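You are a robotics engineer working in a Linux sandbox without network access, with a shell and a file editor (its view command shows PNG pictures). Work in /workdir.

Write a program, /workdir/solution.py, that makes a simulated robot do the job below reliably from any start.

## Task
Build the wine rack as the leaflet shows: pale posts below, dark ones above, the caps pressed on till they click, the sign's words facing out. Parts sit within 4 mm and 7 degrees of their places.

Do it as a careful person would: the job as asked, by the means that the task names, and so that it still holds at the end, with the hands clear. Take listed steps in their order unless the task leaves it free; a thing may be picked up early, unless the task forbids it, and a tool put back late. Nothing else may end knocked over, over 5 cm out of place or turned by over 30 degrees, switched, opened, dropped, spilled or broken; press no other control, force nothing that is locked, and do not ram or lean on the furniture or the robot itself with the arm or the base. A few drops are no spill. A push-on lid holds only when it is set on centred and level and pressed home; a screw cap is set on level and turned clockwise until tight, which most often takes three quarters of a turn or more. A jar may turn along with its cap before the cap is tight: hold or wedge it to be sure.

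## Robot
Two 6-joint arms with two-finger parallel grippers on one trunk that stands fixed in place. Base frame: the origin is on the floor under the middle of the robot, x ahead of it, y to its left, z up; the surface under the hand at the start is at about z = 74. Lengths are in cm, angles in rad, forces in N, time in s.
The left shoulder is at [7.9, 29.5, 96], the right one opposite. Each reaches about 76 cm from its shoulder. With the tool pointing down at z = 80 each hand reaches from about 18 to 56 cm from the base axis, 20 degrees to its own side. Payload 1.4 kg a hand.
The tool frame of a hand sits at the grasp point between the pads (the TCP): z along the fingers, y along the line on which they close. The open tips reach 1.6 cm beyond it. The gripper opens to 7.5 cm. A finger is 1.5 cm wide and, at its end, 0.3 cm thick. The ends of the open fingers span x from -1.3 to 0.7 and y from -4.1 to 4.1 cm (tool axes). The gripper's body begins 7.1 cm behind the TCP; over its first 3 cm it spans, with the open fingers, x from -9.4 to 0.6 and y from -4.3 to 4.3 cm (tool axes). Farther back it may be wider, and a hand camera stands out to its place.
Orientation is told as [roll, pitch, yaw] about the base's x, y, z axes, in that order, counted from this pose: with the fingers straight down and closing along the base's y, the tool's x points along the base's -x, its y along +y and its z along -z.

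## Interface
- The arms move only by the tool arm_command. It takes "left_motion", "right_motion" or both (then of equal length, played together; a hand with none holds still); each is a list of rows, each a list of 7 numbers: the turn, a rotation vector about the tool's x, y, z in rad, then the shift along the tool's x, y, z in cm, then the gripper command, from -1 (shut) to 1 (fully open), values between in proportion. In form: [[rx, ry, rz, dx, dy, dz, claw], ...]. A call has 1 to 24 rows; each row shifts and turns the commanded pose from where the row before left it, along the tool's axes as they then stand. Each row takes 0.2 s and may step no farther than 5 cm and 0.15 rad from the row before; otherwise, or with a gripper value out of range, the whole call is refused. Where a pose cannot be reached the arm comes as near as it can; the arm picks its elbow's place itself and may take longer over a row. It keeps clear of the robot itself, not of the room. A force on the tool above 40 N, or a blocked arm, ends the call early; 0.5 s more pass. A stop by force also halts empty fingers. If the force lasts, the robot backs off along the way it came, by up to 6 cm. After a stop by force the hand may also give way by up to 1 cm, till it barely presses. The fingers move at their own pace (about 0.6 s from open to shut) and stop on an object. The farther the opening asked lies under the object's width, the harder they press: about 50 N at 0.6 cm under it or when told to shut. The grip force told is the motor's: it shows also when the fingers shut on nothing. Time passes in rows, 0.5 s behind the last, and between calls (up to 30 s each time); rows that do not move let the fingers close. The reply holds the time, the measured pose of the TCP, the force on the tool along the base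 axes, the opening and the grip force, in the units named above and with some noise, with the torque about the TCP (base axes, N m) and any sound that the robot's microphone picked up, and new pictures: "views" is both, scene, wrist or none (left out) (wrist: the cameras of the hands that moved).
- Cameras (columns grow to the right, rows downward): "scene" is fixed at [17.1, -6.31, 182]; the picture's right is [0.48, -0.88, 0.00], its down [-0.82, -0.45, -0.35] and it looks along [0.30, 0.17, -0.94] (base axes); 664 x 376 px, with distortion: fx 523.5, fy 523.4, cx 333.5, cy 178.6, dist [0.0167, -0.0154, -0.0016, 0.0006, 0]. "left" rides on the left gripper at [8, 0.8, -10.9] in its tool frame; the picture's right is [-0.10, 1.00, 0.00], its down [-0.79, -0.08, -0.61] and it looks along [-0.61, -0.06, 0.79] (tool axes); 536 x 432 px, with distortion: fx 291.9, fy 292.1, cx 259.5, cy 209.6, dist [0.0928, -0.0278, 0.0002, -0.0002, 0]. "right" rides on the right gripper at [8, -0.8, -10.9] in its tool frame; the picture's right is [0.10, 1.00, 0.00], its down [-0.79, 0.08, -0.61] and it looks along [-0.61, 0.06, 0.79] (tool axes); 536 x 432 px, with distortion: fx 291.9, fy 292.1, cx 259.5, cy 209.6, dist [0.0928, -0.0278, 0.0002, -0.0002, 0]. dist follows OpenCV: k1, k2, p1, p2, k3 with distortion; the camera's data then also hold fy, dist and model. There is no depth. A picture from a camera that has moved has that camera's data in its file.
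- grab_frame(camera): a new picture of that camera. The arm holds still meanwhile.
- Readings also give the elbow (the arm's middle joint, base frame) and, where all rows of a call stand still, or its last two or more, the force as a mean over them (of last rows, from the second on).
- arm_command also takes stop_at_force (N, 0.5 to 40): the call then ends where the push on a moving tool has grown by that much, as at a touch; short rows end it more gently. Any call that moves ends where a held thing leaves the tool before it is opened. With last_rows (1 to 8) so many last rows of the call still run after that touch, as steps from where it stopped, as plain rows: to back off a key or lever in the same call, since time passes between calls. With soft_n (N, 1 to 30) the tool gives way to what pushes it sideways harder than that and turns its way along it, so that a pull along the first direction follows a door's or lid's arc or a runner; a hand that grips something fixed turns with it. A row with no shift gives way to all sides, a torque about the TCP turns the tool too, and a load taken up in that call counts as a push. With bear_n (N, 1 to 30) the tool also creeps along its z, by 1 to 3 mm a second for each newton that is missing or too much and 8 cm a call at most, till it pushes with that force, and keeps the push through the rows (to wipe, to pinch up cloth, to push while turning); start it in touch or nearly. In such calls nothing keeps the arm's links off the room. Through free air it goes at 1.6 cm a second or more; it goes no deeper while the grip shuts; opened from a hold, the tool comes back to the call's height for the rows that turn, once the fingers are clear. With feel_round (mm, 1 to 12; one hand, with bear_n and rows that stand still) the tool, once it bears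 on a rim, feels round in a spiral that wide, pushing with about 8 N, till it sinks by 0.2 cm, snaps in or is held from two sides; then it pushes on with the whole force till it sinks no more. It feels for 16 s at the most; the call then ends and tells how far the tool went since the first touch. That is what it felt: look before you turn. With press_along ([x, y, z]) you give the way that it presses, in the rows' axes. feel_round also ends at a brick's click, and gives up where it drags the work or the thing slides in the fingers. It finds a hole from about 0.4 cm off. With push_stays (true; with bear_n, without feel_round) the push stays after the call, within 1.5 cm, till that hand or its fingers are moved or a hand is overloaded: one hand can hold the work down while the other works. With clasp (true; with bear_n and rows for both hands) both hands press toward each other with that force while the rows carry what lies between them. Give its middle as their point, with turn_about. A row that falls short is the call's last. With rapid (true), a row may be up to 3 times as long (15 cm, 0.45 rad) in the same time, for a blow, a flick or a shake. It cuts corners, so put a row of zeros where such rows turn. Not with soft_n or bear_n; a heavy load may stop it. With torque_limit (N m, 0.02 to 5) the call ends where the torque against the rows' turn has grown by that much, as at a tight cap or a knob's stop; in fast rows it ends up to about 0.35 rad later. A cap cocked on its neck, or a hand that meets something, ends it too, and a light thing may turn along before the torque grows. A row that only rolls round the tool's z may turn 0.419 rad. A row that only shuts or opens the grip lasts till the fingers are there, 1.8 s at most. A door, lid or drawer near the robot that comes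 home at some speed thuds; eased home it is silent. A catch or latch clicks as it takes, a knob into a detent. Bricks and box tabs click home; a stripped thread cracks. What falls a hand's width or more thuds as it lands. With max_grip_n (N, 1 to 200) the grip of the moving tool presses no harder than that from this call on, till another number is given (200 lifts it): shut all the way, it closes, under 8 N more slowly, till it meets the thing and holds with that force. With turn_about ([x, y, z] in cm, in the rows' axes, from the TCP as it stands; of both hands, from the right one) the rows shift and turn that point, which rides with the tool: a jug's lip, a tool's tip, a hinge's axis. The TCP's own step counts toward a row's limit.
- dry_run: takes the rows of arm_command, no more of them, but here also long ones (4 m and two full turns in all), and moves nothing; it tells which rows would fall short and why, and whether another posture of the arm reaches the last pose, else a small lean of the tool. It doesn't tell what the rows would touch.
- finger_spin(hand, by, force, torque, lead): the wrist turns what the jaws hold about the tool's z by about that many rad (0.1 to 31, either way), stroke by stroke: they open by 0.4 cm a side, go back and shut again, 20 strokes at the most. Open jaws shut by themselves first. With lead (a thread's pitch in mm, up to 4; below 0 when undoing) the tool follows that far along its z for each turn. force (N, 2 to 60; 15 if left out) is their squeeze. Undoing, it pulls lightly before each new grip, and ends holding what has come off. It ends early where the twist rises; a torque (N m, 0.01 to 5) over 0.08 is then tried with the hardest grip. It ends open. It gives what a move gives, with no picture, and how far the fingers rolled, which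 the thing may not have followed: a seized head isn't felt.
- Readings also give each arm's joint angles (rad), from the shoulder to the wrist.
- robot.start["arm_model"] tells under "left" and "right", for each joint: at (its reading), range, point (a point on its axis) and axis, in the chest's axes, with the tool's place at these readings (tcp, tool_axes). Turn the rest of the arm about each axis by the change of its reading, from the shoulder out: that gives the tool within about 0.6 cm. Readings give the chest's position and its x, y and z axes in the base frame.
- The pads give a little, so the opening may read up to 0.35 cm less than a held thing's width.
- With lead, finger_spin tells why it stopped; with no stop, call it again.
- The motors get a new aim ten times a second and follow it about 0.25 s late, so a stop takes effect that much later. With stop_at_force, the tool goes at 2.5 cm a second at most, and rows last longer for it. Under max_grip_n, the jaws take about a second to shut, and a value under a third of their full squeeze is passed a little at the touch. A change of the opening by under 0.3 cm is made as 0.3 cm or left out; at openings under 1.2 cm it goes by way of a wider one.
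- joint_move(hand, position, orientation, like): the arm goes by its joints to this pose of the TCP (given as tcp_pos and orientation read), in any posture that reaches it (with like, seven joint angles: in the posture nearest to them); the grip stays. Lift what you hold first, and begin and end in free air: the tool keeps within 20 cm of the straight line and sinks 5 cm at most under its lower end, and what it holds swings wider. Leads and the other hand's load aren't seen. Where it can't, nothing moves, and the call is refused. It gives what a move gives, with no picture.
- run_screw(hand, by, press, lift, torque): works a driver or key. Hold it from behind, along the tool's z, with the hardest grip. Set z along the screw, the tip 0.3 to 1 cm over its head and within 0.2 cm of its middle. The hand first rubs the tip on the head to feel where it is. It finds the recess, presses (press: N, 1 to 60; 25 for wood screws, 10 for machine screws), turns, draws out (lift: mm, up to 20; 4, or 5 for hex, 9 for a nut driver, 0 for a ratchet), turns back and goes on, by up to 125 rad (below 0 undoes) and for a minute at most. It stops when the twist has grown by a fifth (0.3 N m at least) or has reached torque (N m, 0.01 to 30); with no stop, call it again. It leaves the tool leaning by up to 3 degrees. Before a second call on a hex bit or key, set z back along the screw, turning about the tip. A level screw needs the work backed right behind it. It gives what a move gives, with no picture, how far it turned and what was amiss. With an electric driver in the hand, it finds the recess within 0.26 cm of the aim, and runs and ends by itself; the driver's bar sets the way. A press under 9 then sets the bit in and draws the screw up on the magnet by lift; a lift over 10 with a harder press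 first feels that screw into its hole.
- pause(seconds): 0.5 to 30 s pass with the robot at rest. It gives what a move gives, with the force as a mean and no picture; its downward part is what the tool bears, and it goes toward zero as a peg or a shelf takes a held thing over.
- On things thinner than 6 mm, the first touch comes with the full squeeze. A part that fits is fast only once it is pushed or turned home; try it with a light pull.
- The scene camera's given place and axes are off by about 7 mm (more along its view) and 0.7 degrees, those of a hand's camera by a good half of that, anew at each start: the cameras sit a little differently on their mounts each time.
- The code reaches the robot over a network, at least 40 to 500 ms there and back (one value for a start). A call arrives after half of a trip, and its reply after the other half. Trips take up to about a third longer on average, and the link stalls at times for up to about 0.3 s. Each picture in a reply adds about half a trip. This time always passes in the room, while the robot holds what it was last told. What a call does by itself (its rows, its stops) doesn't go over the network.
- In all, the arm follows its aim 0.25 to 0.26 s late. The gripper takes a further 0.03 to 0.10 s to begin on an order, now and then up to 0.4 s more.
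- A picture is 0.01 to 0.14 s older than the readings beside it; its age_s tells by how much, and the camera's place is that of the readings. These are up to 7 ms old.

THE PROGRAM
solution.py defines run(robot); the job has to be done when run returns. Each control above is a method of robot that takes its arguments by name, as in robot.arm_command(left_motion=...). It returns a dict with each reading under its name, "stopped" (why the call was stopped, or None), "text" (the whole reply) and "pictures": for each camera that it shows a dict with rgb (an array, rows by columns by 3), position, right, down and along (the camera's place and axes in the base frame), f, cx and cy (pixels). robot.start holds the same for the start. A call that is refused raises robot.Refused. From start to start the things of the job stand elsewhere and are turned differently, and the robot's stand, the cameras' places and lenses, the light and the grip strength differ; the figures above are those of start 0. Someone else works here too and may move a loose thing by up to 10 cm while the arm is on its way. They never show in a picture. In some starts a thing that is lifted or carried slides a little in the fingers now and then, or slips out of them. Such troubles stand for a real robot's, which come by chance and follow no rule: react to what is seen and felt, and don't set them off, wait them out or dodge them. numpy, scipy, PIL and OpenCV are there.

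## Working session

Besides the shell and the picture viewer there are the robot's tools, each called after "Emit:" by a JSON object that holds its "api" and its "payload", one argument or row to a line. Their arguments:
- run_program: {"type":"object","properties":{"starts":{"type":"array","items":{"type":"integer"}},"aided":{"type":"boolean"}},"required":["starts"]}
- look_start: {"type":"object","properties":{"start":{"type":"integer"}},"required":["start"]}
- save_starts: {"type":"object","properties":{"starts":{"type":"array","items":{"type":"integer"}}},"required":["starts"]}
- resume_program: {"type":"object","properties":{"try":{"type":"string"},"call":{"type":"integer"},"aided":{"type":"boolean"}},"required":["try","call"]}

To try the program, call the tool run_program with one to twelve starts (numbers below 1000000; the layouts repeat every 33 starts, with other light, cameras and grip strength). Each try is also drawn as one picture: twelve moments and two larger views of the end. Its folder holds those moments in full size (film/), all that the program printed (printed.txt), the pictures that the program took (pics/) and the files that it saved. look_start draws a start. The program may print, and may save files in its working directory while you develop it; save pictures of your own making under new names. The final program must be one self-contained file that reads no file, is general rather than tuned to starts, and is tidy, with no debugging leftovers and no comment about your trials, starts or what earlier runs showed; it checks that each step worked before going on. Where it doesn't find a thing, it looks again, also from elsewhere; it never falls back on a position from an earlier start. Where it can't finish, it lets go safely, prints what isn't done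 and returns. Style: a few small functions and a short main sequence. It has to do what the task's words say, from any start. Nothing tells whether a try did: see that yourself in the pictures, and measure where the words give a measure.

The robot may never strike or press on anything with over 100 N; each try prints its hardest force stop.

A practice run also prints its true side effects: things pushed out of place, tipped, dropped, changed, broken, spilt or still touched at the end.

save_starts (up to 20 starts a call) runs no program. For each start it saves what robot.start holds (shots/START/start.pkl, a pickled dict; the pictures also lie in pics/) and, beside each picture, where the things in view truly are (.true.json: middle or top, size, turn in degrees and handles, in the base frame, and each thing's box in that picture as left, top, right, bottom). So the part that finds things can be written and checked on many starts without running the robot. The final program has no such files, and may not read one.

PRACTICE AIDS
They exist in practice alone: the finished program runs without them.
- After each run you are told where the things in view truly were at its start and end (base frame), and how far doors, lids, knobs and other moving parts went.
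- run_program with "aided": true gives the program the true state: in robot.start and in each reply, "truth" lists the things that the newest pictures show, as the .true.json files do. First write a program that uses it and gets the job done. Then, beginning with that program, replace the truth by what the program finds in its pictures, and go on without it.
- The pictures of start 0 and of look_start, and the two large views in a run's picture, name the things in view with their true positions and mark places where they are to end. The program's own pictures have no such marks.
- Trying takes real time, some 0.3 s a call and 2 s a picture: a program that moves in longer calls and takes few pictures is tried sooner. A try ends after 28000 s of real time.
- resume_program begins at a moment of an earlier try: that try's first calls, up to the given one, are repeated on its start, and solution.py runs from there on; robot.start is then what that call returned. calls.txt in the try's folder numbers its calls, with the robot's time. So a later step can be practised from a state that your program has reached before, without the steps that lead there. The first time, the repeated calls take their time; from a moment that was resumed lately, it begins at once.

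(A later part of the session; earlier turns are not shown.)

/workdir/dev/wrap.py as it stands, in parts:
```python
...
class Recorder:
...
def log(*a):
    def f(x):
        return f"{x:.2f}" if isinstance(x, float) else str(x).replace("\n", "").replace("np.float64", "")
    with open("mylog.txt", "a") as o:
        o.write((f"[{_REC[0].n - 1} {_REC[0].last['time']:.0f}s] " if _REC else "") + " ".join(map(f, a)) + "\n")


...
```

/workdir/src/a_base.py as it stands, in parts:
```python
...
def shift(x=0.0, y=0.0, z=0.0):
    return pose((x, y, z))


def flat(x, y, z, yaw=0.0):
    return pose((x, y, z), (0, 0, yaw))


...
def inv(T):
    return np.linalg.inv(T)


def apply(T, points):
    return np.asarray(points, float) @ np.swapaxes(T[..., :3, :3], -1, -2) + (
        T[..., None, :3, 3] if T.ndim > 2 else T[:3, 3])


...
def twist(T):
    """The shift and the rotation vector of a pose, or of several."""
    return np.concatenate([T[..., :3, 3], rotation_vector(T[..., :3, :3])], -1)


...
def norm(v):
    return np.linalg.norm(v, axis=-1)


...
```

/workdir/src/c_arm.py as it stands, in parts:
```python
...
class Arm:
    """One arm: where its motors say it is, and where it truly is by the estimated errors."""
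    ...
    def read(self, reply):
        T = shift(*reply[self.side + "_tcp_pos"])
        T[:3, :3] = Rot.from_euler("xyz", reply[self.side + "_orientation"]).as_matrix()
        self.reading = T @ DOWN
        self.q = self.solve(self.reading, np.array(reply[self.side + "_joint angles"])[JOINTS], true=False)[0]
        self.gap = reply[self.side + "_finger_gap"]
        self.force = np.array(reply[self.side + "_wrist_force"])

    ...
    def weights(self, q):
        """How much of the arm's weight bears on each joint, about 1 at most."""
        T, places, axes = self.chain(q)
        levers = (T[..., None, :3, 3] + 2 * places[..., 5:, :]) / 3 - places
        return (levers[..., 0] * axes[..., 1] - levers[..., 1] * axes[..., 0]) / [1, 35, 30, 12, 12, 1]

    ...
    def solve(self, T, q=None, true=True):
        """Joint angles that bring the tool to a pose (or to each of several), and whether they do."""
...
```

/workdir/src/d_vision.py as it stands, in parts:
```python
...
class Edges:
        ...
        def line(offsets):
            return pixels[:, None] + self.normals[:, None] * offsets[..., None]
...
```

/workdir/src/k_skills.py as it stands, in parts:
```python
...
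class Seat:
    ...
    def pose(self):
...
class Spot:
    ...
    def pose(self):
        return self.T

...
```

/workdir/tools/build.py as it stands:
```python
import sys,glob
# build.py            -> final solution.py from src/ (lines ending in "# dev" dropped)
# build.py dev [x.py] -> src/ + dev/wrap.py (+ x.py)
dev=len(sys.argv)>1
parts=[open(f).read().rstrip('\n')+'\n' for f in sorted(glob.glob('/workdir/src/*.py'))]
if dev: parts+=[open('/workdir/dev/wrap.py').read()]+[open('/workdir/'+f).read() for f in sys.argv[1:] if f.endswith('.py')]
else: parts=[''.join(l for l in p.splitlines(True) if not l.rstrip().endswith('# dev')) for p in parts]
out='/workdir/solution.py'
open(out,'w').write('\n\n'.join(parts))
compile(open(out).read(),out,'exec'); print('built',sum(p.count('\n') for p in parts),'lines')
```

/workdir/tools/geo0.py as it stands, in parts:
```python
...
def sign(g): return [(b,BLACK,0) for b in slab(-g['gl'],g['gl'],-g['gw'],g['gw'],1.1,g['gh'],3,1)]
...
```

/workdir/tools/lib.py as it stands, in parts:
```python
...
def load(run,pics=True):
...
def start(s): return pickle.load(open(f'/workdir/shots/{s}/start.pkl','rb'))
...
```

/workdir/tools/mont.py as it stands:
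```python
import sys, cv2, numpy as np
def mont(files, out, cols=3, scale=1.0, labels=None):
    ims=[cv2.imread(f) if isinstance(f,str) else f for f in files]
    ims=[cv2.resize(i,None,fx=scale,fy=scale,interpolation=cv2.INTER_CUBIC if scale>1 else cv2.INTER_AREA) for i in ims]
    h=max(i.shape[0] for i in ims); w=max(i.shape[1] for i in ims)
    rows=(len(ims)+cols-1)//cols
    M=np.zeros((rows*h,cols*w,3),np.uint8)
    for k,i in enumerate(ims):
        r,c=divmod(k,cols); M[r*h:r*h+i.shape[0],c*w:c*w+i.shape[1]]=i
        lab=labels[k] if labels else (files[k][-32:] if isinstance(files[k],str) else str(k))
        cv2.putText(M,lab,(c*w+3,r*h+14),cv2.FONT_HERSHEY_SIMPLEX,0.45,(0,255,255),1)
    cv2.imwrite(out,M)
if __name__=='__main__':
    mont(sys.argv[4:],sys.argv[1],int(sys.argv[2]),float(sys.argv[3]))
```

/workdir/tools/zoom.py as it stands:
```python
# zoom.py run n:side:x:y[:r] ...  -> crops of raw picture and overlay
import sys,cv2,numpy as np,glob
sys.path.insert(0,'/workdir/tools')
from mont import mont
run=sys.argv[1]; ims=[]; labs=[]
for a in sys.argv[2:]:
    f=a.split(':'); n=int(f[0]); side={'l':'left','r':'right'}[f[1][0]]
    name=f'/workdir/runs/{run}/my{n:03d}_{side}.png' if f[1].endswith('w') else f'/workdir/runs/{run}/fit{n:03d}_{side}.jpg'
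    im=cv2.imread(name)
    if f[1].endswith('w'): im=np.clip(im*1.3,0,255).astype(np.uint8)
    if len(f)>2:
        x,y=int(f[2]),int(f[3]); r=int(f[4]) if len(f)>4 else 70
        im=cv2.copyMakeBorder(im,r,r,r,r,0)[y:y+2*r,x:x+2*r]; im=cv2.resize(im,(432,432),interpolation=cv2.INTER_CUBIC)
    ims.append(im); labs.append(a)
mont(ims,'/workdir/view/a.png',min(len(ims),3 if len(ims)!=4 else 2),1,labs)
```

View /workdir/view/a.png

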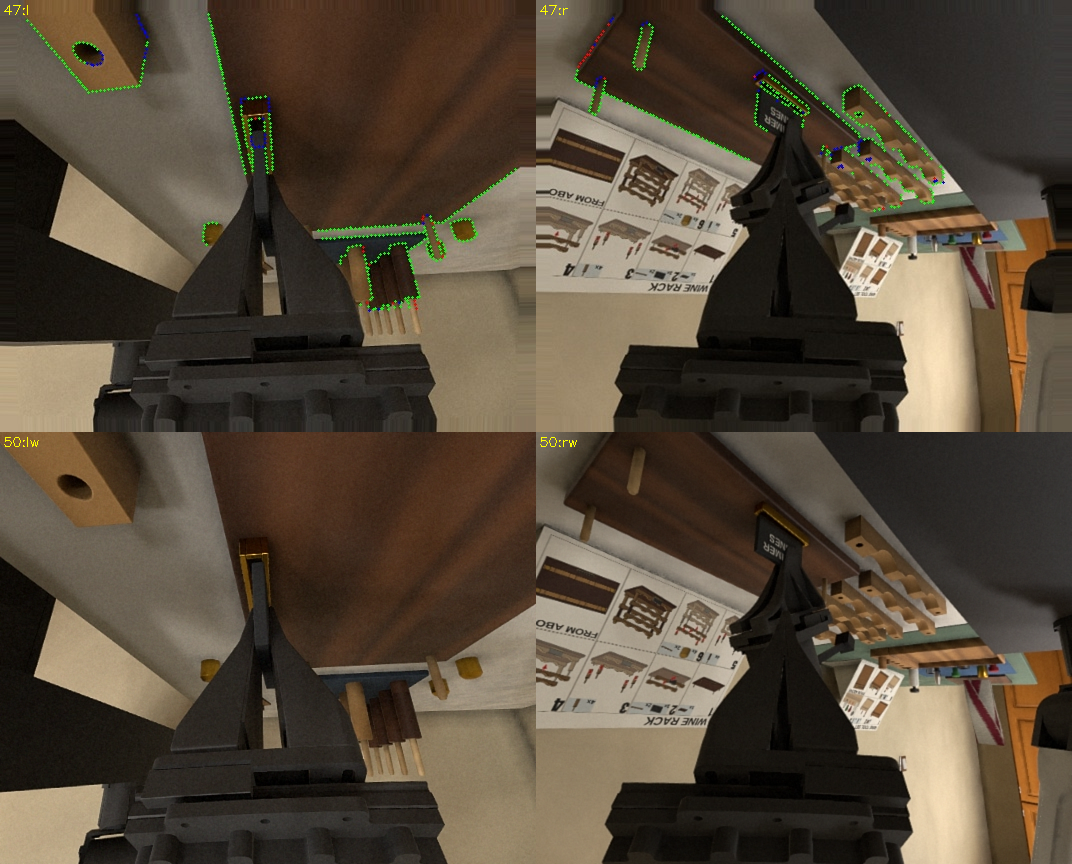

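```bash
cd /workdir && python3 tools/zoom.py 011_start10 34:lw:255:130:55 47:lw:255:130:55 50:lw:255:135:55 34:rw:245:100:45 47:rw:245:100:45 50:rw:245:100:45; python3 - <<'EOF'
import sys; sys.path.insert(0,'/workdir/tools')
from lib import *
for s in (4,10,25,32):
    L=load(f'011_start{s}',False)
    for d in L[30:]:
        for t in d.get('truth') or []:
            if t['name'] in('slate sign',): 
                b=[x for x in d['truth'] if x['name']=='rack base']
                if b:
                    b=b[0]; B=flat(*b['centre'][:2],74,np.radians(b['yaw'])); print(s,d['n'],apply(inv(B),t['centre']),t['foot_top_z'],t['yaw']-b['yaw'],t.get('tilt'),end=' | ')
    print()
EOF
```

```text
4 30 [ 26.1 -12.2   2.5] [74.4, 78.6] 20.0 1 | 4 31 [ 26.2 -12.2   5.9] [77.8, 82.0] 20.0 1 | 4 32 [-0.1 -9.1  6.9] [78.7, 83.0] 0.0 1 | 4 33 [-0.1 -9.1  6.9] [78.7, 83.0] 0.0 1 | 4 34 [-0.1 -9.1  6.9] [78.7, 83.0] 0.0 1 | 4 35 [ 0.1 -8.7  5.3] [77.2, 81.4] 0.0 0 | 4 36 [ 0.  -8.5  5.2] [77.1, 81.3] 0.0 1 | 4 37 [ 0.  -8.6  5.1] [77.0, 81.2] 0.0 0 | 4 38 [ 0.2 -8.4  5.6] [77.4, 81.7] 0.0 1 | 4 39 [ 0.1 -8.5  5.3] [77.2, 81.4] 0.0 1 | 4 40 [ 0.1 -8.5  5.3] [77.2, 81.4] 0.0 1 | 4 41 [ 0.1 -8.5  4.9] [76.8, 81.0] 0.0 1 | 4 42 [ 0.1 -8.4  4.9] [76.8, 81.0] 0.0 0 | 4 43 [ 0.1 -8.4  4.9] [76.8, 81.0] 0.0 0 | 4 44 [ 0.1 -8.4  5.5] [77.4, 81.6] 0.0 1 | 4 45 [ 0.  -8.4  5.1] [77.0, 81.2] 0.0 0 | 4 46 [-0.1 -8.5  5.1] [77.0, 81.3] 0.0 0 | 4 47 [ 0.  -8.5  5.1] [77.0, 81.3] 0.0 0 | 4 48 [ 0.  -8.5  5.2] [77.0, 81.3] 0.0 1 | 4 49 [ 0.  -8.5  5.1] [77.0, 81.3] 0.0 0 | 4 50 [ 0.  -8.5  5.1] [77.0, 81.3] 0.0 0 | 4 51 [ 0.  -8.5  5.2] [77.0, 81.3] 0.0 0 | 4 52 [ 0.  -8.5  5.2] [77.0, 81.3] 0.0 0 | 4 53 [ 0.  -8.5  4.9] [76.8, 81.0] 0.0 0 | 4 54 [ 0.  -8.5  4.9] [76.8, 81.0] 0.0 0 | 4 55 [ 0.  -8.5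  4.9] [76.8, 81.0] 0.0 0 | 4 56 [ 0.1 -8.4  5.5] [77.4, 81.6] 0.0 0 | 4 57 [ 0.1 -8.6  5.2] [77.1, 81.4] 0.0 1 | 4 58 [ 0.1 -8.6  5.2] [77.0, 81.3] 0.0 1 | 4 59 [ 0.1 -8.6  5.2] [77.0, 81.3] 0.0 1 | 4 60 [ 0.1 -8.6  5.2] [77.0, 81.3] 0.0 1 | 4 61 [ 0.  -8.5  5.2] [77.0, 81.3] 0.0 1 | 4 62 [ 0.1 -8.5  5.3] [77.1, 81.4] 0.0 1 | 4 63 [ 0.1 -8.5  5.3] [77.1, 81.4] 0.0 1 | 4 64 [ 0.  -8.5  5.2] [77.0, 81.3] 0.0 1 | 4 65 [ 0.  -8.5  5.2] [77.0, 81.3] 0.0 1 | 4 66 [ 0.  -8.5  5.2] [77.0, 81.3] 0.0 1 | 4 67 [ 0.2 -8.4  4.9] [76.8, 81.1] 0.0 1 | 4 68 [ 0.2 -8.4  5. ] [76.8, 81.1] 0.0 1 | 4 69 [ 0.2 -8.4  5. ] [76.8, 81.1] 0.0 1 | 4 70 [ 0.2 -8.4  5.4] [77.3, 81.6] 0.0 1 | 4 71 [ 0.2 -8.5  5.3] [77.1, 81.4] -1.0 1 | 4 72 [ 0.1 -8.6  5.2] [77.0, 81.3] 0.0 1 | 4 73 [ 0.1 -8.6  5.2] [77.0, 81.3] 0.0 1 | 4 74 [ 0.1 -8.5  4.9] [76.8, 81.1] 0.0 1 | 4 75 [ 0.1 -8.5  4.9] [76.8, 81.1] 0.0 1 | 4 76 [ 0.1 -8.5  4.9] [76.8, 81.1] 0.0 1 | 4 77 [ 0.1 -8.4  5.3] [77.2, 81.5] 0.0 1 | 
10 30 [ 37.1 -12.1   2.5] [74.4, 78.6] 14.0 0 | 10 31 [ 36.8 -12.2   5.3] [77.2, 81.5] 14.0 1 | 10 32 [-0.3 -9.   6.7] [78.5, 82.9] 0.0 2 | 10 33 [-0.3 -9.   6.7] [78.5, 82.9] 0.0 2 | 10 34 [-0.3 -9.   6.7] [78.5, 82.9] 0.0 2 | 10 35 [ 0.3 -8.4  5.5] [77.4, 81.6] 1.0 1 | 10 36 [ 0.1 -8.5  5.4] [77.3, 81.5] 0.0 1 | 10 37 [ 0.1 -8.5  5.4] [77.3, 81.5] 0.0 1 | 10 38 [-0.1 -8.6  5.3] [77.2, 81.4] 1.0 1 | 10 39 [ 0.3 -8.2  5.6] [77.5, 81.8] 1.0 1 | 10 40 [ 0.  -8.4  5.4] [77.3, 81.6] 1.0 0 | 10 41 [ 0.  -8.4  5.4] [77.3, 81.5] 1.0 0 | 10 42 [ 0.  -8.4  5.4] [77.3, 81.5] 1.0 0 | 10 43 [ 0.  -8.4  5.4] [77.3, 81.5] 1.0 0 | 10 44 [ 0.  -8.4  5.4] [77.3, 81.5] 1.0 0 | 10 45 [-0.1 -8.5  5.4] [77.3, 81.5] 1.0 0 | 10 46 [ 0.1 -8.4  5.4] [77.3, 81.5] 1.0 0 | 10 47 [ 0.1 -8.4  5.4] [77.3, 81.5] 1.0 0 | 10 48 [ 0.1 -8.3  4.9] [76.8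, 81.0] 1.0 0 | 10 49 [ 0.1 -8.3  4.9] [76.8, 81.0] 1.0 0 | 10 50 [ 0.1 -8.3  4.9] [76.8, 81.0] 1.0 0 | 10 51 [ 0.  -8.4  5.5] [77.3, 81.6] 1.0 0 | 10 52 [ 0.  -8.4  5.4] [77.3, 81.5] 1.0 1 | 10 53 [ 0.  -8.5  5.4] [77.3, 81.5] 1.0 1 | 10 54 [ 0.  -8.5  5.4] [77.3, 81.5] 1.0 1 | 10 55 [ 0.2 -8.3  4.9] [76.8, 81.0] 1.0 0 | 10 56 [ 0.2 -8.2  4.9] [76.8, 81.1] 1.0 0 | 10 57 [ 0.2 -8.2  4.9] [76.8, 81.1] 1.0 0 | 10 58 [ 0.1 -8.4  5.5] [77.4, 81.6] 1.0 0 | 10 59 [ 0.2 -8.3  5.5] [77.4, 81.7] 1.0 1 | 10 60 [ 0.  -8.6  5.3] [77.2, 81.5] 1.0 1 | 10 61 [ 0.1 -8.5  5.3] [77.2, 81.5] 1.0 1 | 10 62 [ 0.1 -8.4  5.4] [77.2, 81.5] 1.0 1 | 10 63 [ 0.1 -8.4  5.4] [77.2, 81.5] 1.0 1 | 10 64 [ 0.1 -8.4  5.4] [77.2, 81.5] 1.0 1 | 10 65 [ 0.  -8.6  5.3] [77.2, 81.5] 1.0 1 | 10 66 [ 0.1 -8.5  5.4] [77.3, 81.5] 1.0 1 | 10 67 [ 0.1 -8.5  5.4] [77.3, 81.5] 1.0 1 | 10 68 [ 0.2 -8.2  4.9] [76.8, 81.1] 2.0 1 | 10 69 [ 0.3 -8.2  5. ] [76.8, 81.1] 2.0 1 | 10 70 [ 0.3 -8.2  5. ] [76.8, 81.1] 2.0 1 | 10 71 [ 0.  -8.5  5.4] [77.2, 81.5] 2.0 1 | 10 72 [ 0.  -8.5  5.4] [77.2, 81.5] 1.0 1 | 10 73 [-0.1 -8.5  5.4] [77.2, 81.5] 1.0 1 | 10 74 [-0.1 -8.4  5.4] [77.3, 81.5] 1.0 1 | 10 75 [ 0.  -8.4  5.4] [77.3, 81.5] 1.0 1 | 10 76 [ 0.  -8.5  5.4] [77.3, 81.5] 1.0 1 | 10 77 [-0.1 -8.5  5.4] [77.3, 81.5] 1.0 1 | 10 78 [ 0.  -8.4  5.4] [77.3, 81.5] 1.0 0 | 10 79 [ 0.2 -8.4  5.4] [77.3, 81.6] 1.0 1 | 10 80 [ 0.1 -8.5  5.4] [77.3, 81.5] 1.0 1 | 10 81 [ 0.1 -8.5  5.4] [77.3, 81.5] 1.0 1 | 10 82 [ 0.2 -8.4  4.9] [76.8, 81.0] 1.0 1 | 10 83 [ 0.3 -8.3  4.9] [76.8, 81.1] 1.0 1 | 10 84 [ 0.3 -8.4  4.9] [76.8, 81.1] 1.0 1 | 10 85 [ 0.2 -8.4  5.7] [77.5, 81.8] 1.0 1 | 
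25 30 [-0.2 -8.5  6.9] [78.7, 83.1] 0.0 1 | 25 31 [-0.2 -8.5  6.9] [78.7, 83.1] 0.0 1 | 25 32 [-0.2 -8.9  4.9] [76.8, 81.1] 0.0 1 | 25 33 [ 0.3 -8.   5.7] [77.6, 81.8] 1.0 1 | 25 34 [-0.2 -8.8  5.1] [77.0, 81.3] 0.0 1 | 25 35 [ 0.2 -8.4  5.5] [77.4, 81.6] 1.0 0 | 25 36 [ 0.2 -8.5  5.5] [77.4, 81.7] 1.0 0 | 25 37 [ 0.2 -8.5  5.5] [77.4, 81.7] 1.0 0 | 25 38 [-0.  -8.7  5.4] [77.3, 81.5] 0.0 0 | 25 39 [ 0.1 -8.7  5.4] [77.3, 81.5] 0.0 0 | 25 40 [ 0.1 -8.6  5.4] [77.3, 81.5] 0.0 0 | 25 41 [ 0.2 -8.5  5.4] [77.3, 81.6] 0.0 0 | 25 42 [ 0.2 -8.5  5.4] [77.2, 81.5] 1.0 0 | 25 43 [ 0.2 -8.5  5.4] [77.2, 81.5] 1.0 0 | 25 44 [ 0.3 -8.4  4.9] [76.8, 81.1] 1.0 1 | 25 45 [ 0.3 -8.4  4.9] [76.8, 81.1] 1.0 1 | 25 46 [ 0.3 -8.3  4.9] [76.8, 81.1] 1.0 1 | 25 47 [ 0.2 -8.4  5.6] [77.5, 81.8] 1.0 1 | 25 48 [ 0.1 -8.5  5.5] [77.4, 81.6] 1.0 1 | 25 49 [ 0.1 -8.4  5.5] [77.4, 81.6] 0.0 0 | 25 50 [-0.1 -8.7  5.3] [77.2, 81.4] 1.0 1 | 25 51 [-0.1 -8.7  5.3] [77.2, 81.4] 1.0 1 | 25 52 [ 0.2 -8.3  5.5] [77.4, 81.6] 1.0 0 | 25 53 [ 0.2 -8.3  5.5] [77.4, 81.7] 1.0 0 | 25 54 [ 0.1 -8.5  5.5] [77.4, 81.6] 1.0 0 | 25 55 [-0.  -8.6  5.5] [77.4, 81.6] 1.0 0 | 25 56 [ 0.1 -8.6  5.5] [77.4, 81.6] 1.0 0 | 25 57 [ 0.1 -8.6  5.5] [77.4, 81.6] 1.0 0 | 25 58 [ 0.2 -8.3  4.9] [76.8, 81.0] 1.0 0 | 25 59 [ 0.2 -8.3  4.9] [76.8, 81.0] 1.0 0 | 25 60 [ 0.3 -8.3  4.9] [76.8, 81.0] 1.0 0 | 25 61 [ 0.3 -8.3  5.7] [77.5, 81.8] 1.0 0 | 25 62 [ 0.4 -8.4  5.6] [77.5, 81.7] 1.0 0 | 25 63 [ 0.1 -8.8  5.3] [77.2, 81.5] 0.0 1 | 25 64 [ 0.4 -8.4  5.6] [77.5, 81.7] 0.0 0 | 25 65 [-0.  -8.8  5.4] [77.2, 81.5] 0.0 1 | 25 66 [ 0.1 -8.8  5.4] [77.3, 81.5] 0.0 1 | 25 67 [ 0.1 -8.8  5.4] [77.3, 81.5] 0.0 1 | 25 68 [ 0.3 -8.5  5.5] [77.4, 81.6] 0.0 0 | 25 69 [ 0.3 -8.4  5.6] [77.5, 81.7] 0.0 0 | 25 70 [ 0.3 -8.4  5.5] [77.4, 81.6] 0.0 0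 | 25 71 [-0.  -8.9  5.2] [77.1, 81.3] 0.0 1 | 25 72 [ 0.1 -8.7  5.4] [77.3, 81.5] 0.0 1 | 25 73 [ 0.1 -8.7  5.4] [77.3, 81.5] 0.0 1 | 25 74 [-0.  -8.5  5.5] [77.4, 81.6] 1.0 0 | 25 75 [ 0.1 -8.6  5.4] [77.2, 81.5] 1.0 1 | 25 76 [-0.  -8.5  5.4] [77.2, 81.5] 1.0 1 | 25 77 [-0.  -8.5  5.4] [77.2, 81.5] 1.0 1 | 25 78 [ 0.1 -8.4  5.5] [77.4, 81.6] 1.0 0 | 25 79 [ 0.1 -8.4  5.5] [77.4, 81.6] 1.0 0 | 25 80 [ 0.2 -8.4  5.6] [77.5, 81.7] 1.0 0 | 25 81 [ 0.2 -8.4  5.6] [77.5, 81.7] 1.0 0 | 25 82 [ 0.2 -8.5  5.5] [77.4, 81.6] 1.0 0 | 25 83 [ 0.1 -8.5  5.5] [77.4, 81.6] 1.0 0 | 25 84 [ 0.1 -8.5  5.5] [77.4, 81.6] 1.0 0 | 25 85 [ 0.3 -8.3  4.9] [76.8, 81.0] 1.0 0 | 25 86 [ 0.3 -8.3  4.9] [76.8, 81.0] 1.0 0 | 25 87 [ 0.3 -8.3  4.9] [76.8, 81.0] 1.0 0 | 25 88 [ 0.4 -8.2  5.9] [77.7, 82.0] 1.0 0 | 25 89 [ 0.3 -8.4  5.7] [77.5, 81.8] 0.0 0 | 25 90 [ 0.1 -8.6  5.4] [77.3, 81.5] 0.0 1 | 25 91 [ 0.1 -8.6  5.4] [77.3, 81.5] 1.0 1 | 25 92 [ 0.2 -8.6  5.5] [77.4, 81.6] 1.0 1 | 25 93 [ 0.2 -8.5  5.5] [77.4, 81.6] 0.0 0 | 25 94 [ 0.2 -8.5  5.5] [77.4, 81.6] 0.0 0 | 25 95 [ 0.2 -8.5  4.9] [76.8, 81.0] 1.0 1 | 25 96 [ 0.2 -8.5  4.9] [76.8, 81.0] 1.0 1 | 25 97 [ 0.2 -8.5  4.9] [76.8, 81.0] 1.0 1 | 25 98 [ 0.1 -8.6  5.8] [77.7, 81.9] 1.0 1 | 
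32 30 [-0.04 -8.43  7.2 ] [79.1, 83.3] 0.0 0 | 32 31 [-0.13 -8.45  7.2 ] [79.1, 83.3] 0.0 0 | 32 32 [-0.13 -8.45  7.2 ] [79.1, 83.3] 0.0 0 | 32 33 [-0.1  -8.65  5.5 ] [77.4, 81.7] 0.0 1 | 32 34 [ 0.11 -8.71  4.9 ] [76.8, 81.1] 0.0 1 | 32 35 [-0.4 -8.7  5.2] [77.0, 81.3] 0.0 1 | 32 36 [-0.3  -8.68  5.3 ] [77.2, 81.4] 0.0 1 | 32 37 [-0.2  -8.67  5.2 ] [77.0, 81.3] 0.0 1 | 32 38 [-0.2  -8.67  5.2 ] [77.0, 81.3] 0.0 1 | 32 39 [-0.3  -8.68  5.2 ] [77.1, 81.3] 0.0 1 | 32 40 [-0.3  -8.68  5.3 ] [77.1, 81.4] 0.0 1 | 32 41 [-0.4 -8.7  5.5] [77.3, 81.6] 0.0 1 | 32 42 [-0.51 -8.62  5.5 ] [77.3, 81.6] 0.0 1 | 32 43 [-0.3  -8.68  5.5 ] [77.3, 81.6] 0.0 1 | 32 44 [-0.3  -8.68  5.5 ] [77.3, 81.6] 0.0 1 | 32 45 [-0.3  -8.68  5.4 ] [77.3, 81.6] 0.0 1 | 32 46 [-0.41 -8.6   5.3 ] [77.1, 81.4] 0.0 1 | 32 47 [-0.41 -8.6   5.3 ] [77.1, 81.4] 0.0 1 | 32 48 [-0.2  -8.67  5.4 ] [77.3, 81.5] 0.0 1 | 32 49 [-0.3  -8.68  5.4 ] [77.2, 81.5] 0.0 1 | 32 50 [-0.3  -8.68  5.4 ] [77.2, 81.5] 0.0 1 | 32 51 [-0.41 -8.6   5.4 ] [77.2, 81.6] 0.0 1 | 32 52 [-0.41 -8.6   5.5 ] [77.4, 81.7] 0.0 1 | 32 53 [-0.31 -8.58  5.3 ] [77.2, 81.5] 0.0 1 | 32 54 [-0.31 -8.58  5.3 ] [77.2, 81.5] 0.0 1 | 32 55 [-0.31 -8.58  5.4 ] [77.3, 81.6] 0.0 1 | 32 56 [-0.31 -8.58  5.4 ] [77.3, 81.6] 0.0 1 | 32 57 [-0.63 -8.54  4.8 ] [76.6, 81.0] 0.0 2 | 32 58 [-0.63 -8.54  4.8 ] [76.6, 81.0] 0.0 2 | 32 59 [-0.63 -8.54  4.8 ] [76.6, 81.0] 0.0 2 | 32 60 [-0.43 -8.5   5.4 ] [77.3, 81.6] 0.0 1 | 32 61 [-0.31 -8.58  5.4 ] [77.2, 81.5] 0.0 2 | 32 62 [-0.31 -8.58  5.4 ] [77.2, 81.5] 0.0 2 | 32 63 [-0.74 -8.46  4.8 ] [76.5, 81.0] 0.0 3 | 32 64 [-0.74 -8.46  4.8 ] [76.5, 81.0] 0.0 3 | 32 65 [-0.74 -8.46  4.8 ] [76.5, 81.0] 0.0 3 | 32 66 [-0.43 -8.5   5.1 ] [76.9, 81.3] 0.0 2 | 32 67 [-0.53 -8.52  5.5 ] [77.3, 81.8] 0.0 3 | 32 68 [-0.53 -8.52  5.5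 ] [77.3, 81.8] 0.0 3 | 32 69 [-0.61 -8.64  5.5 ] [77.3, 81.8] 0.0 3 | 32 70 [-0.53 -8.52  5.5 ] [77.3, 81.8] 0.0 3 | 32 71 [-0.53 -8.52  5.5 ] [77.3, 81.8] 0.0 3 | 32 72 [-0.43 -8.5   5.5 ] [77.3, 81.8] 0.0 3 | 32 73 [-0.53 -8.52  5.  ] [76.8, 81.3] 0.0 3 | 32 74 [-0.53 -8.52  5.  ] [76.8, 81.3] 0.0 3 | 32 75 [-0.53 -8.52  5.  ] [76.8, 81.3] 0.0 3 | 32 76 [-0.2  -8.67  5.4 ] [77.2, 81.6] 0.0 2 | 32 77 [-0.73 -8.56  5.4 ] [77.2, 81.7] -1.0 3 | 32 78 [-0.73 -8.56  5.4 ] [77.1, 81.7] -1.0 3 | 32 79 [-0.51 -8.62  5.5 ] [77.2, 81.7] 0.0 3 | 32 80 [-0.82 -8.57  5.6 ] [77.2, 81.9] -1.0 4 | 32 81 [-0.63 -8.54  5.6 ] [77.3, 81.8] -1.0 3 | 32 82 [-0.63 -8.54  5.6 ] [77.3, 81.8] -1.0 3 | 32 83 [-0.63 -8.54  5.1 ] [76.8, 81.3] -1.0 3 | 32 84 [-0.63 -8.54  5.1 ] [76.8, 81.3] -1.0 3 | 32 85 [-0.63 -8.54  5.1 ] [76.8, 81.3] -1.0 3 | 32 86 [-0.53 -8.52  5.5 ] [77.3, 81.8] -1.0 3 | 
```

View /workdir/view/a.png

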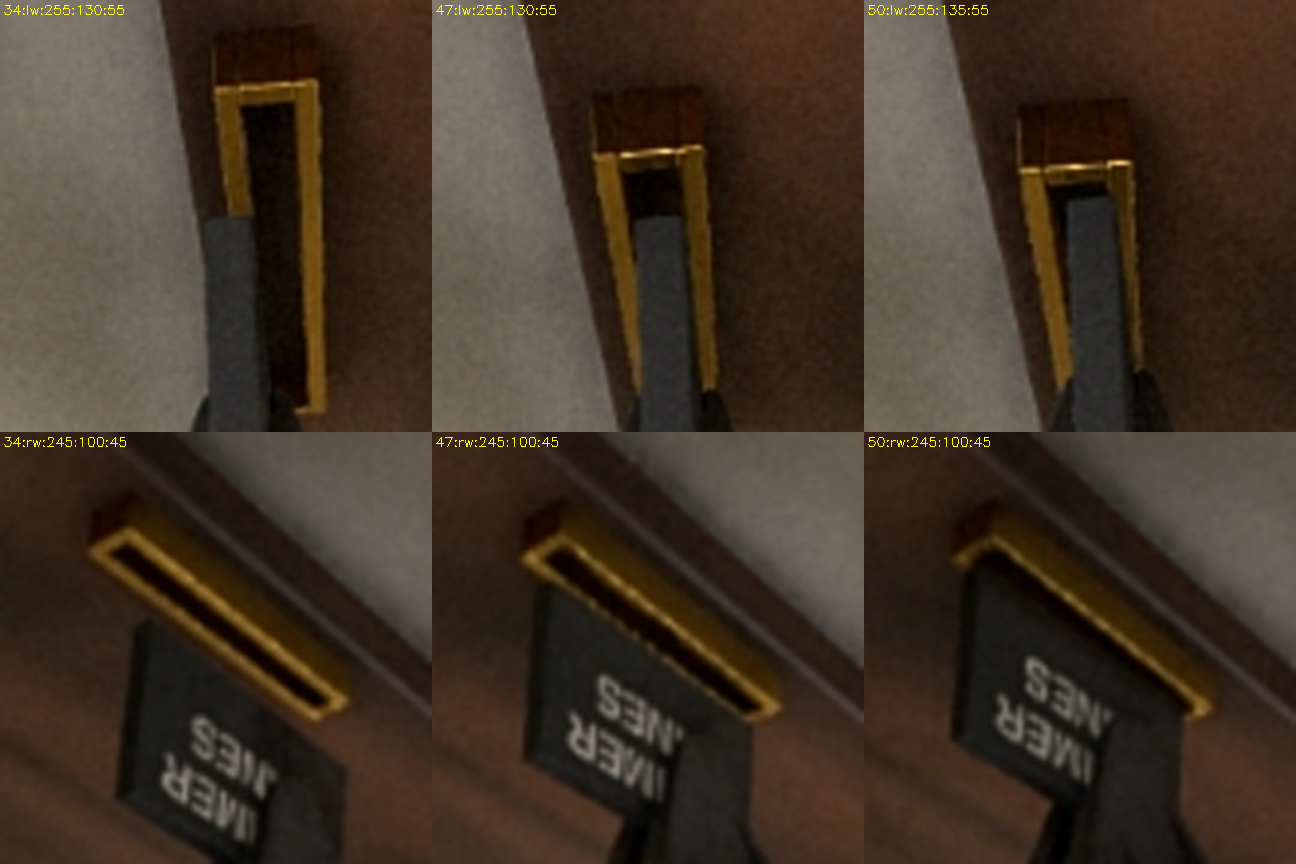

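```bash
cd /workdir
cat > tools/lag.py <<'EOF'
import sys; sys.path.insert(0,'/workdir/tools')
from lib import *
def track(run):
    L=load(run,False); L[0]['pictures']=start(0)['pictures']
    A=[Arm(h,L[0]) for h in ('left','right')]; C=[a.reading.copy() for a in A]; out=[]
    for d in L[1:]:
        for i,a in enumerate(A):
            q0=a.q; rows=d['kw'].get(a.side+'_motion'); cm=[]
            a.read(d)
            for r in rows or []:
                C[i]=C[i]@pose(r[3:6],r[:3]); cm.append(C[i].copy())
            if d['stopped']: C[i]=a.reading.copy()
            qc=a.solve(C[i],a.q,true=False)[0]
            out.append(dict(n=d['n'],t=d['time'],side=a.side,rows=len(rows or []),q0=q0,q=a.q,cmd=qc,gap=a.gap,force=a.force,w=a.weights(a.q),cm=cm))
    return out
if __name__=='__main__':
  runs=sys.argv[1:]; im=np.full((200*len(runs),6*230,3),255,np.uint8)
  for k,run in enumerate(runs):
    O=[o for o in track(run) if o['n']>20]
    sd=max(('left','right'),key=lambda s:sum(o['rows']>0 for o in O if o['side']==s))
    for j in range(6):
        ox,oy=230*j+115,200*k+100
        cv2.rectangle(im,(ox-113,oy-98),(ox+113,oy+98),(0,0,0)); cv2.line(im,(ox-110,oy),(ox+110,oy),(200,200,200)); cv2.line(im,(ox,oy-95),(ox,oy+95),(200,200,200))
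        for g in (-1,-.5,.5,1): cv2.line(im,(ox-110,int(oy-g*60)),(ox+110,int(oy-g*60)),(235,235,235))
        for o in O:
            if o['side']!=sd or norm(o['force'])>7.5: continue
            dq=np.degrees(o['q'][j]-o['q0'][j]); lag=np.degrees(o['cmd'][j]-o['q'][j])
            x=np.sign(dq)*np.sqrt(min(abs(dq),4))*52
            cv2.circle(im,(int(ox+x),int(oy-60*np.clip(lag,-1.6,1.6))),2,(0,0,255) if o['rows']>1 else (255,0,0),-1)
  cv2.imwrite('/workdir/view/a.png',im)
EOF
python3 tools/lag.py 011_start4 011_start10 011_start25 011_start32
```

```text
(no output)
```

View /workdir/view/a.png

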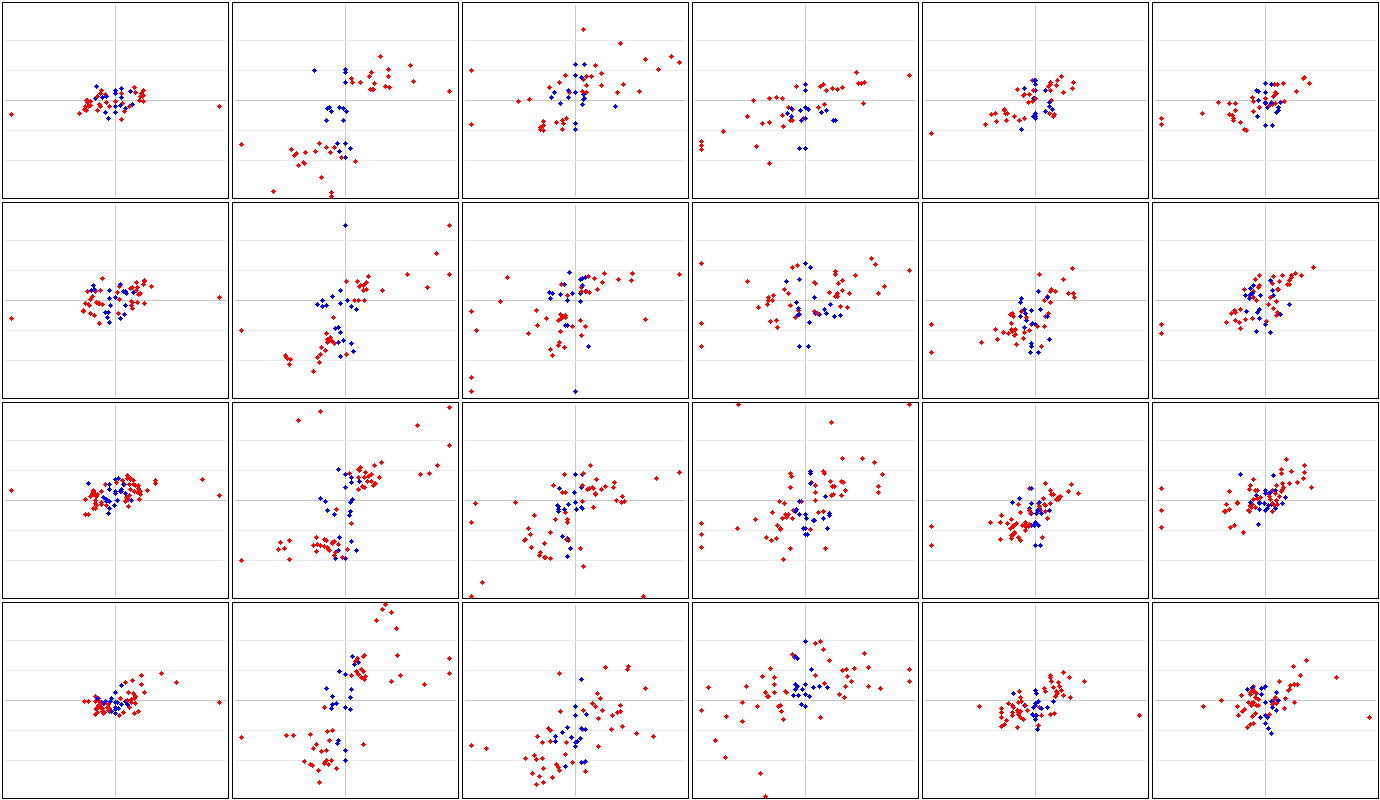

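```bash
cd /workdir && cat > tools/lag2.py <<'EOF'
from lag import *
from scipy.optimize import least_squares
S=[]
for k,run in enumerate(sys.argv[1:]):
    O=track(run)
    for sd in ('left','right'):
        P=[o for o in O if o['side']==sd]
        for a,b in zip(P,P[1:]):
            if b['n']>20 and norm(b['force'])<7.5 and norm(a['force'])<7.5 and np.abs(b['q']-a['q']).max()<.15 and b['rows']>0:
                S.append((k*2+(sd=='left'),np.degrees(a['cmd']-a['q']),np.degrees(b['cmd']-b['q']),np.degrees(b['q']-a['q']),np.degrees(b['cmd']-a['cmd']),b['t']-a['t'],b['rows']))
g,l0,l1,dq,dc,dt,rows=map(np.array,zip(*S)); G=np.unique(g,return_inverse=True)[1]; print(len(g))
still=np.abs(dc).max(1)<.02
print('still',still.sum(),'dq std',dq[still].std(0),'slope dq/l0',[round(np.polyfit(l0[still,j],dq[still,j],1)[0],2) for j in range(6)])
m=~still
for j in range(6):
    def sim(p,kind):
        W,k=p[:2]; b=p[2:][G]; l=l0[:,j]-b; q=0*l; step=dc[:,j]/60
        for _ in range(60):
            s=np.sign(step)
            if kind=='dahl': slope=k*np.maximum(1-l*s/W,0)
            if kind=='elastic': slope=k*(l*s<W)
            d=step/(1+slope); q+=d; l+=step-d
        return (q-dq[:,j])[m]
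    for kind in ('dahl','elastic'):
        best=min((least_squares(sim,np.r_[W0,k0,np.zeros(G.max()+1)],args=(kind,),loss='soft_l1',f_scale=.05,diff_step=1e-2,x_scale=.1) for W0,k0 in((.5,2),(.3,6))),key=lambda r:r.cost)
        print(j,kind,best.x[:2],'rms',np.std(best.fun).round(3),'mad',np.median(np.abs(best.fun)).round(3),end='   ')
    print('bias',best.x[2:])
EOF
cd tools && python3 lag2.py 011_start4 011_start10 011_start25 011_start32
```

```text
280
still 107 dq std [0.03 0.04 0.07 0.06 0.04 0.03] slope dq/l0 [np.float64(0.05), np.float64(0.0), np.float64(0.03), np.float64(0.01), np.float64(0.01), np.float64(0.02)]
0 dahl [0.34 0.93] rms 0.069 mad 0.049   0 elastic [0.24 0.89] rms 0.073 mad 0.046   bias [0. 0. 0. 0. 0. 0. 0. 0.]
1 dahl [ 0.68 14.09] rms 0.24 mad 0.071   1 elastic [0.92 9.12] rms 0.25 mad 0.093   bias [0. 0. 0. 0. 0. 0. 0. 0.]
2 dahl [ 0.49 12.87] rms 0.32 mad 0.109   2 elastic [ 0.49 13.61] rms 0.368 mad 0.151   bias [0. 0. 0. 0. 0. 0. 0. 0.]
3 dahl [0.35 4.01] rms 0.314 mad 0.151   3 elastic [0.3  5.62] rms 0.315 mad 0.159   bias [0. 0. 0. 0. 0. 0. 0. 0.]
4 dahl [0.32 6.57] rms 0.1 mad 0.058   4 elastic [0.3 6. ] rms 0.126 mad 0.076   bias [0. 0. 0. 0. 0. 0. 0. 0.]
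5 dahl [0.33 5.61] rms 0.114 mad 0.06   5 elastic [ 0.3  12.01] rms 0.121 mad 0.059   bias [0. 0. 0. 0. 0. 0. 0. 0.]
```

```bash
cd /workdir && cat > dev/feel.py <<'EOF'
def run(robot):
    import os
    print(os.path.exists("/workdir/runs/011_start10/log.pkl"))
    robot = Recorder(robot)
    L = Arm("left", {**robot.start, "pictures": {"left": robot.grab_frame(camera="left")["pictures"]["left"]}})
    home = L.reading.copy()
    def tell(tag, r):
        L.read(r)
        t = [t for t in r.get("truth") or [] if "sign" in t["name"]]
        extra = [l for l in r["text"].splitlines() if not l.startswith(("time", "left_", "right", "chest", "left joints"))]
        print(tag, r["time"], L.reading[:3, 3] - home[:3, 3], np.degrees(twist(inv(home) @ L.reading)[3:]), L.force, t and (t[0]["centre"], t[0]["yaw"], t[0]["tilt"]), extra)
    for dx, dy in ((0, 0), (0.2, 0.0), (-0.15, 0.25), (0.0, -0.3)):
        down = L.reading[:3, :3].T @ [0, 0, -1]
        r = robot.arm_command(left_motion=[[0.0] * 6 + [-1]] * 3, bear_n=8, feel_round=4, press_along=down.tolist())
        tell("feel", r)
        r = robot.dry_run(left_motion=[[0.0] * 6 + [-1]]); print(r["text"][:300])
        r = robot.arm_command(left_motion=[[0.0] * 6 + [-1]] * 3); tell("still", r)
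        up = L.reading[:3, :3].T @ [0, 0, 1.0]
        r = robot.arm_command(left_motion=[[0, 0, 0, *up, -1]] * 3); tell("up", r)
        for k in range(2):
            s = twist(inv(L.reading) @ shift(dx, dy, 0.2) @ home)
            r = robot.arm_command(left_motion=[[*s[3:], *s[:3], -1]] + [[0.0] * 6 + [-1]]); L.read(r)
        tell("back", r)
EOF
python3 tools/build.py dev dev/feel.py
```

```text
built 1491 lines
```

Emit:
{"api": "resume_program", "payload": {
  "try": "011_start10",
  "call": 47,
  "aided": true
}}

```text
start 10: the program ran to its end; ended at 189 s after 25 calls; force stops 0; side effects: wr sign is still touched; picture: runs/012_start10/film.png
truly, at the start (base frame, cm): rack base middle [39.3, 9.0, 77.0], turned -90.0 degrees; scalloped rail middle [24.7, 30.5, 75.4], turned -88.0 degrees; scalloped rail middle [29.7, 42.7, 75.4], turned -89.0 degrees; scalloped rail middle [36.0, 42.7, 75.4], turned -93.0 degrees; scalloped rail middle [40.8, 42.5, 75.4], turned -90.0 degrees; scalloped rail middle [45.3, 44.2, 75.4], turned -87.0 degrees; scalloped rail middle [53.6, 44.5, 75.4], turned -89.0 degrees; dark post middle [48.4, -17.9, 80.6], turned -90.0 degrees; dark post middle [48.4, -23.1, 80.6], turned -90.0 degrees; dark post middle [48.4, -28.3, 80.6], turned -90.0 degrees; dark post middle [48.4, -33.5, 80.6], turned -90.0 degrees; pale post middle [42.4, -17.9, 80.6], turned -90.0 degrees; pale post middle [42.4, -23.1, 80.6], turned -90.0 degrees; pale post middle [42.4, -28.3, 80.6], turned -90.0 degrees; pale post middle [42.4, -33.5, 80.6], turned -90.0 degrees; slate sign middle [27.1, -28.1, 76.5], turned -73.0 degrees
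truly, at the end (base frame, cm): rack base middle [39.3, 9.0, 77.0], turned -90.0 degrees; scalloped rail middle [24.7, 30.5, 75.4], turned -88.0 degrees; scalloped rail middle [29.7, 42.7, 75.4], turned -89.0 degrees; scalloped rail middle [36.0, 42.7, 75.4], turned -93.0 degrees; scalloped rail middle [40.8, 42.5, 75.4], turned -90.0 degrees; scalloped rail middle [45.3, 44.2, 75.4], turned -87.0 degrees; scalloped rail middle [53.6, 44.5, 75.4], turned -89.0 degrees; dark post middle [48.4, -17.9, 80.6], turned -90.0 degrees; dark post middle [48.4, -23.1, 80.6], turned -90.0 degrees; dark post middle [48.4, -28.3, 80.6], turned -90.0 degrees; dark post middle [48.4, -33.5, 80.6], turned -90.0 degrees; pale post middle [42.4, -17.9, 80.6], turned -90.0 degrees; pale post middle [42.4, -23.1, 80.6], turned -90.0 degrees; pale post middle [42.4, -28.3, 80.6], turned -90.0 degrees; slate sign middle [31.0, 8.5, 79.8], turned -89.0 degrees; brass cap middle [55.2, -21.1, 75.1], turned 48.0 degrees
True
feel 121.1 [ 0.21  0.05 -0.38] [-2.85 -4.25  1.8 ] [0.2 0.4 7.7] ([31.2, 8.7, 79.2], -89.0, 6) ['the left tool went since the first touch: [0.0, 0.02, 0.11]']
every row is in reach
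still 122.8 [ 0.21  0.06 -0.39] [-2.85 -4.25  1.8 ] [-0.8  0.4  8.3] ([31.2, 8.8, 79.2], -89.0, 6) []
up 124.1 [-1.8   1.59  0.17] [ 1.22 -0.34 -0.24] [ 0.1  0.5 -1.6] ([29.0, 10.5, 79.6], -90.0, 2) []
back 126.5 [ 0.28 -0.16  0.56] [-0.62 -0.12  0.28] [-0.6  0.8  0.4] ([31.3, 8.8, 80.0], -89.0, 1) []
feel 144.5 [ 0.34 -0.11 -0.44] [-3.45 -2.18  0.96] [-0.4  0.7  9.3] ([31.4, 8.7, 79.0], -88.0, 4) ['the left tool went since the first touch: [0.03, -0.08, 0.06]']
every row is in reach
still 146.2 [ 0.31 -0.13 -0.44] [-3.39 -2.18  0.96] [ 0.9 -1.6  6.9] ([31.4, 8.7, 79.0], -88.0, 4) []
up 147.6 [-1.75  1.04  0.56] [ 0.45  0.7  -0.71] [-0.3  1.2 -1.1] ([29.2, 10.1, 79.9], -89.0, 1) []
back 150.0 [0.33 0.03 0.21] [-0.14  0.28  0.15] [-0.9 -0.7  0.5] ([31.2, 8.9, 79.7], -89.0, 0) []
feel 167.9 [ 0.48 -0.04 -0.41] [-2.63 -3.84  3.13] [-0.5 -0.4  7.2] ([31.4, 8.7, 79.1], -91.0, 6) ['the left tool went since the first touch: [-0.04, 0.0, 0.12]']
every row is in reach
still 169.6 [ 0.48 -0.04 -0.41] [-2.57 -3.95  3.13] [-0.4 -0.2  7.9] ([31.4, 8.7, 79.1], -91.0, 6) []
up 171.0 [-1.52  1.44  0.45] [ 1.22 -0.12  0.38] [-0.4 -0.4 -1.9] ([29.3, 10.3, 79.9], -90.0, 1) []
back 173.4 [-0.11  0.24  0.11] [ 0.03  0.46 -0.04] [-1.4  0.8  0.1] ([30.8, 9.2, 79.6], -89.0, 1) []
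feel 183.8 [ 0.59 -0.94 -0.6 ] [-0.52 -0.17 -0.01] [-0.7  1.8 10.6] ([31.6, 8.1, 78.9], -89.0, 0) ['the left tool went since the first touch: [0.4, -0.84, -0.01]']
every row is in reach
still 185.4 [ 0.61 -0.97 -0.59] [-0.57 -0.23  0.09] [0.8 0.9 8.5] ([31.7, 8.1, 78.9], -89.0, 0) []
up 186.8 [-0.39 -0.36  0.61] [ 0.95  0.87 -0.57] [-0.6  0.  -1. ] ([30.5, 8.7, 80.0], -89.0, 2) []
back 189.3 [ 0.14 -0.37  0.43] [-0.56 -0.12  0.28] [ 1.7 -0.3 -0.1] ([31.0, 8.5, 79.8], -89.0, 0) []
```

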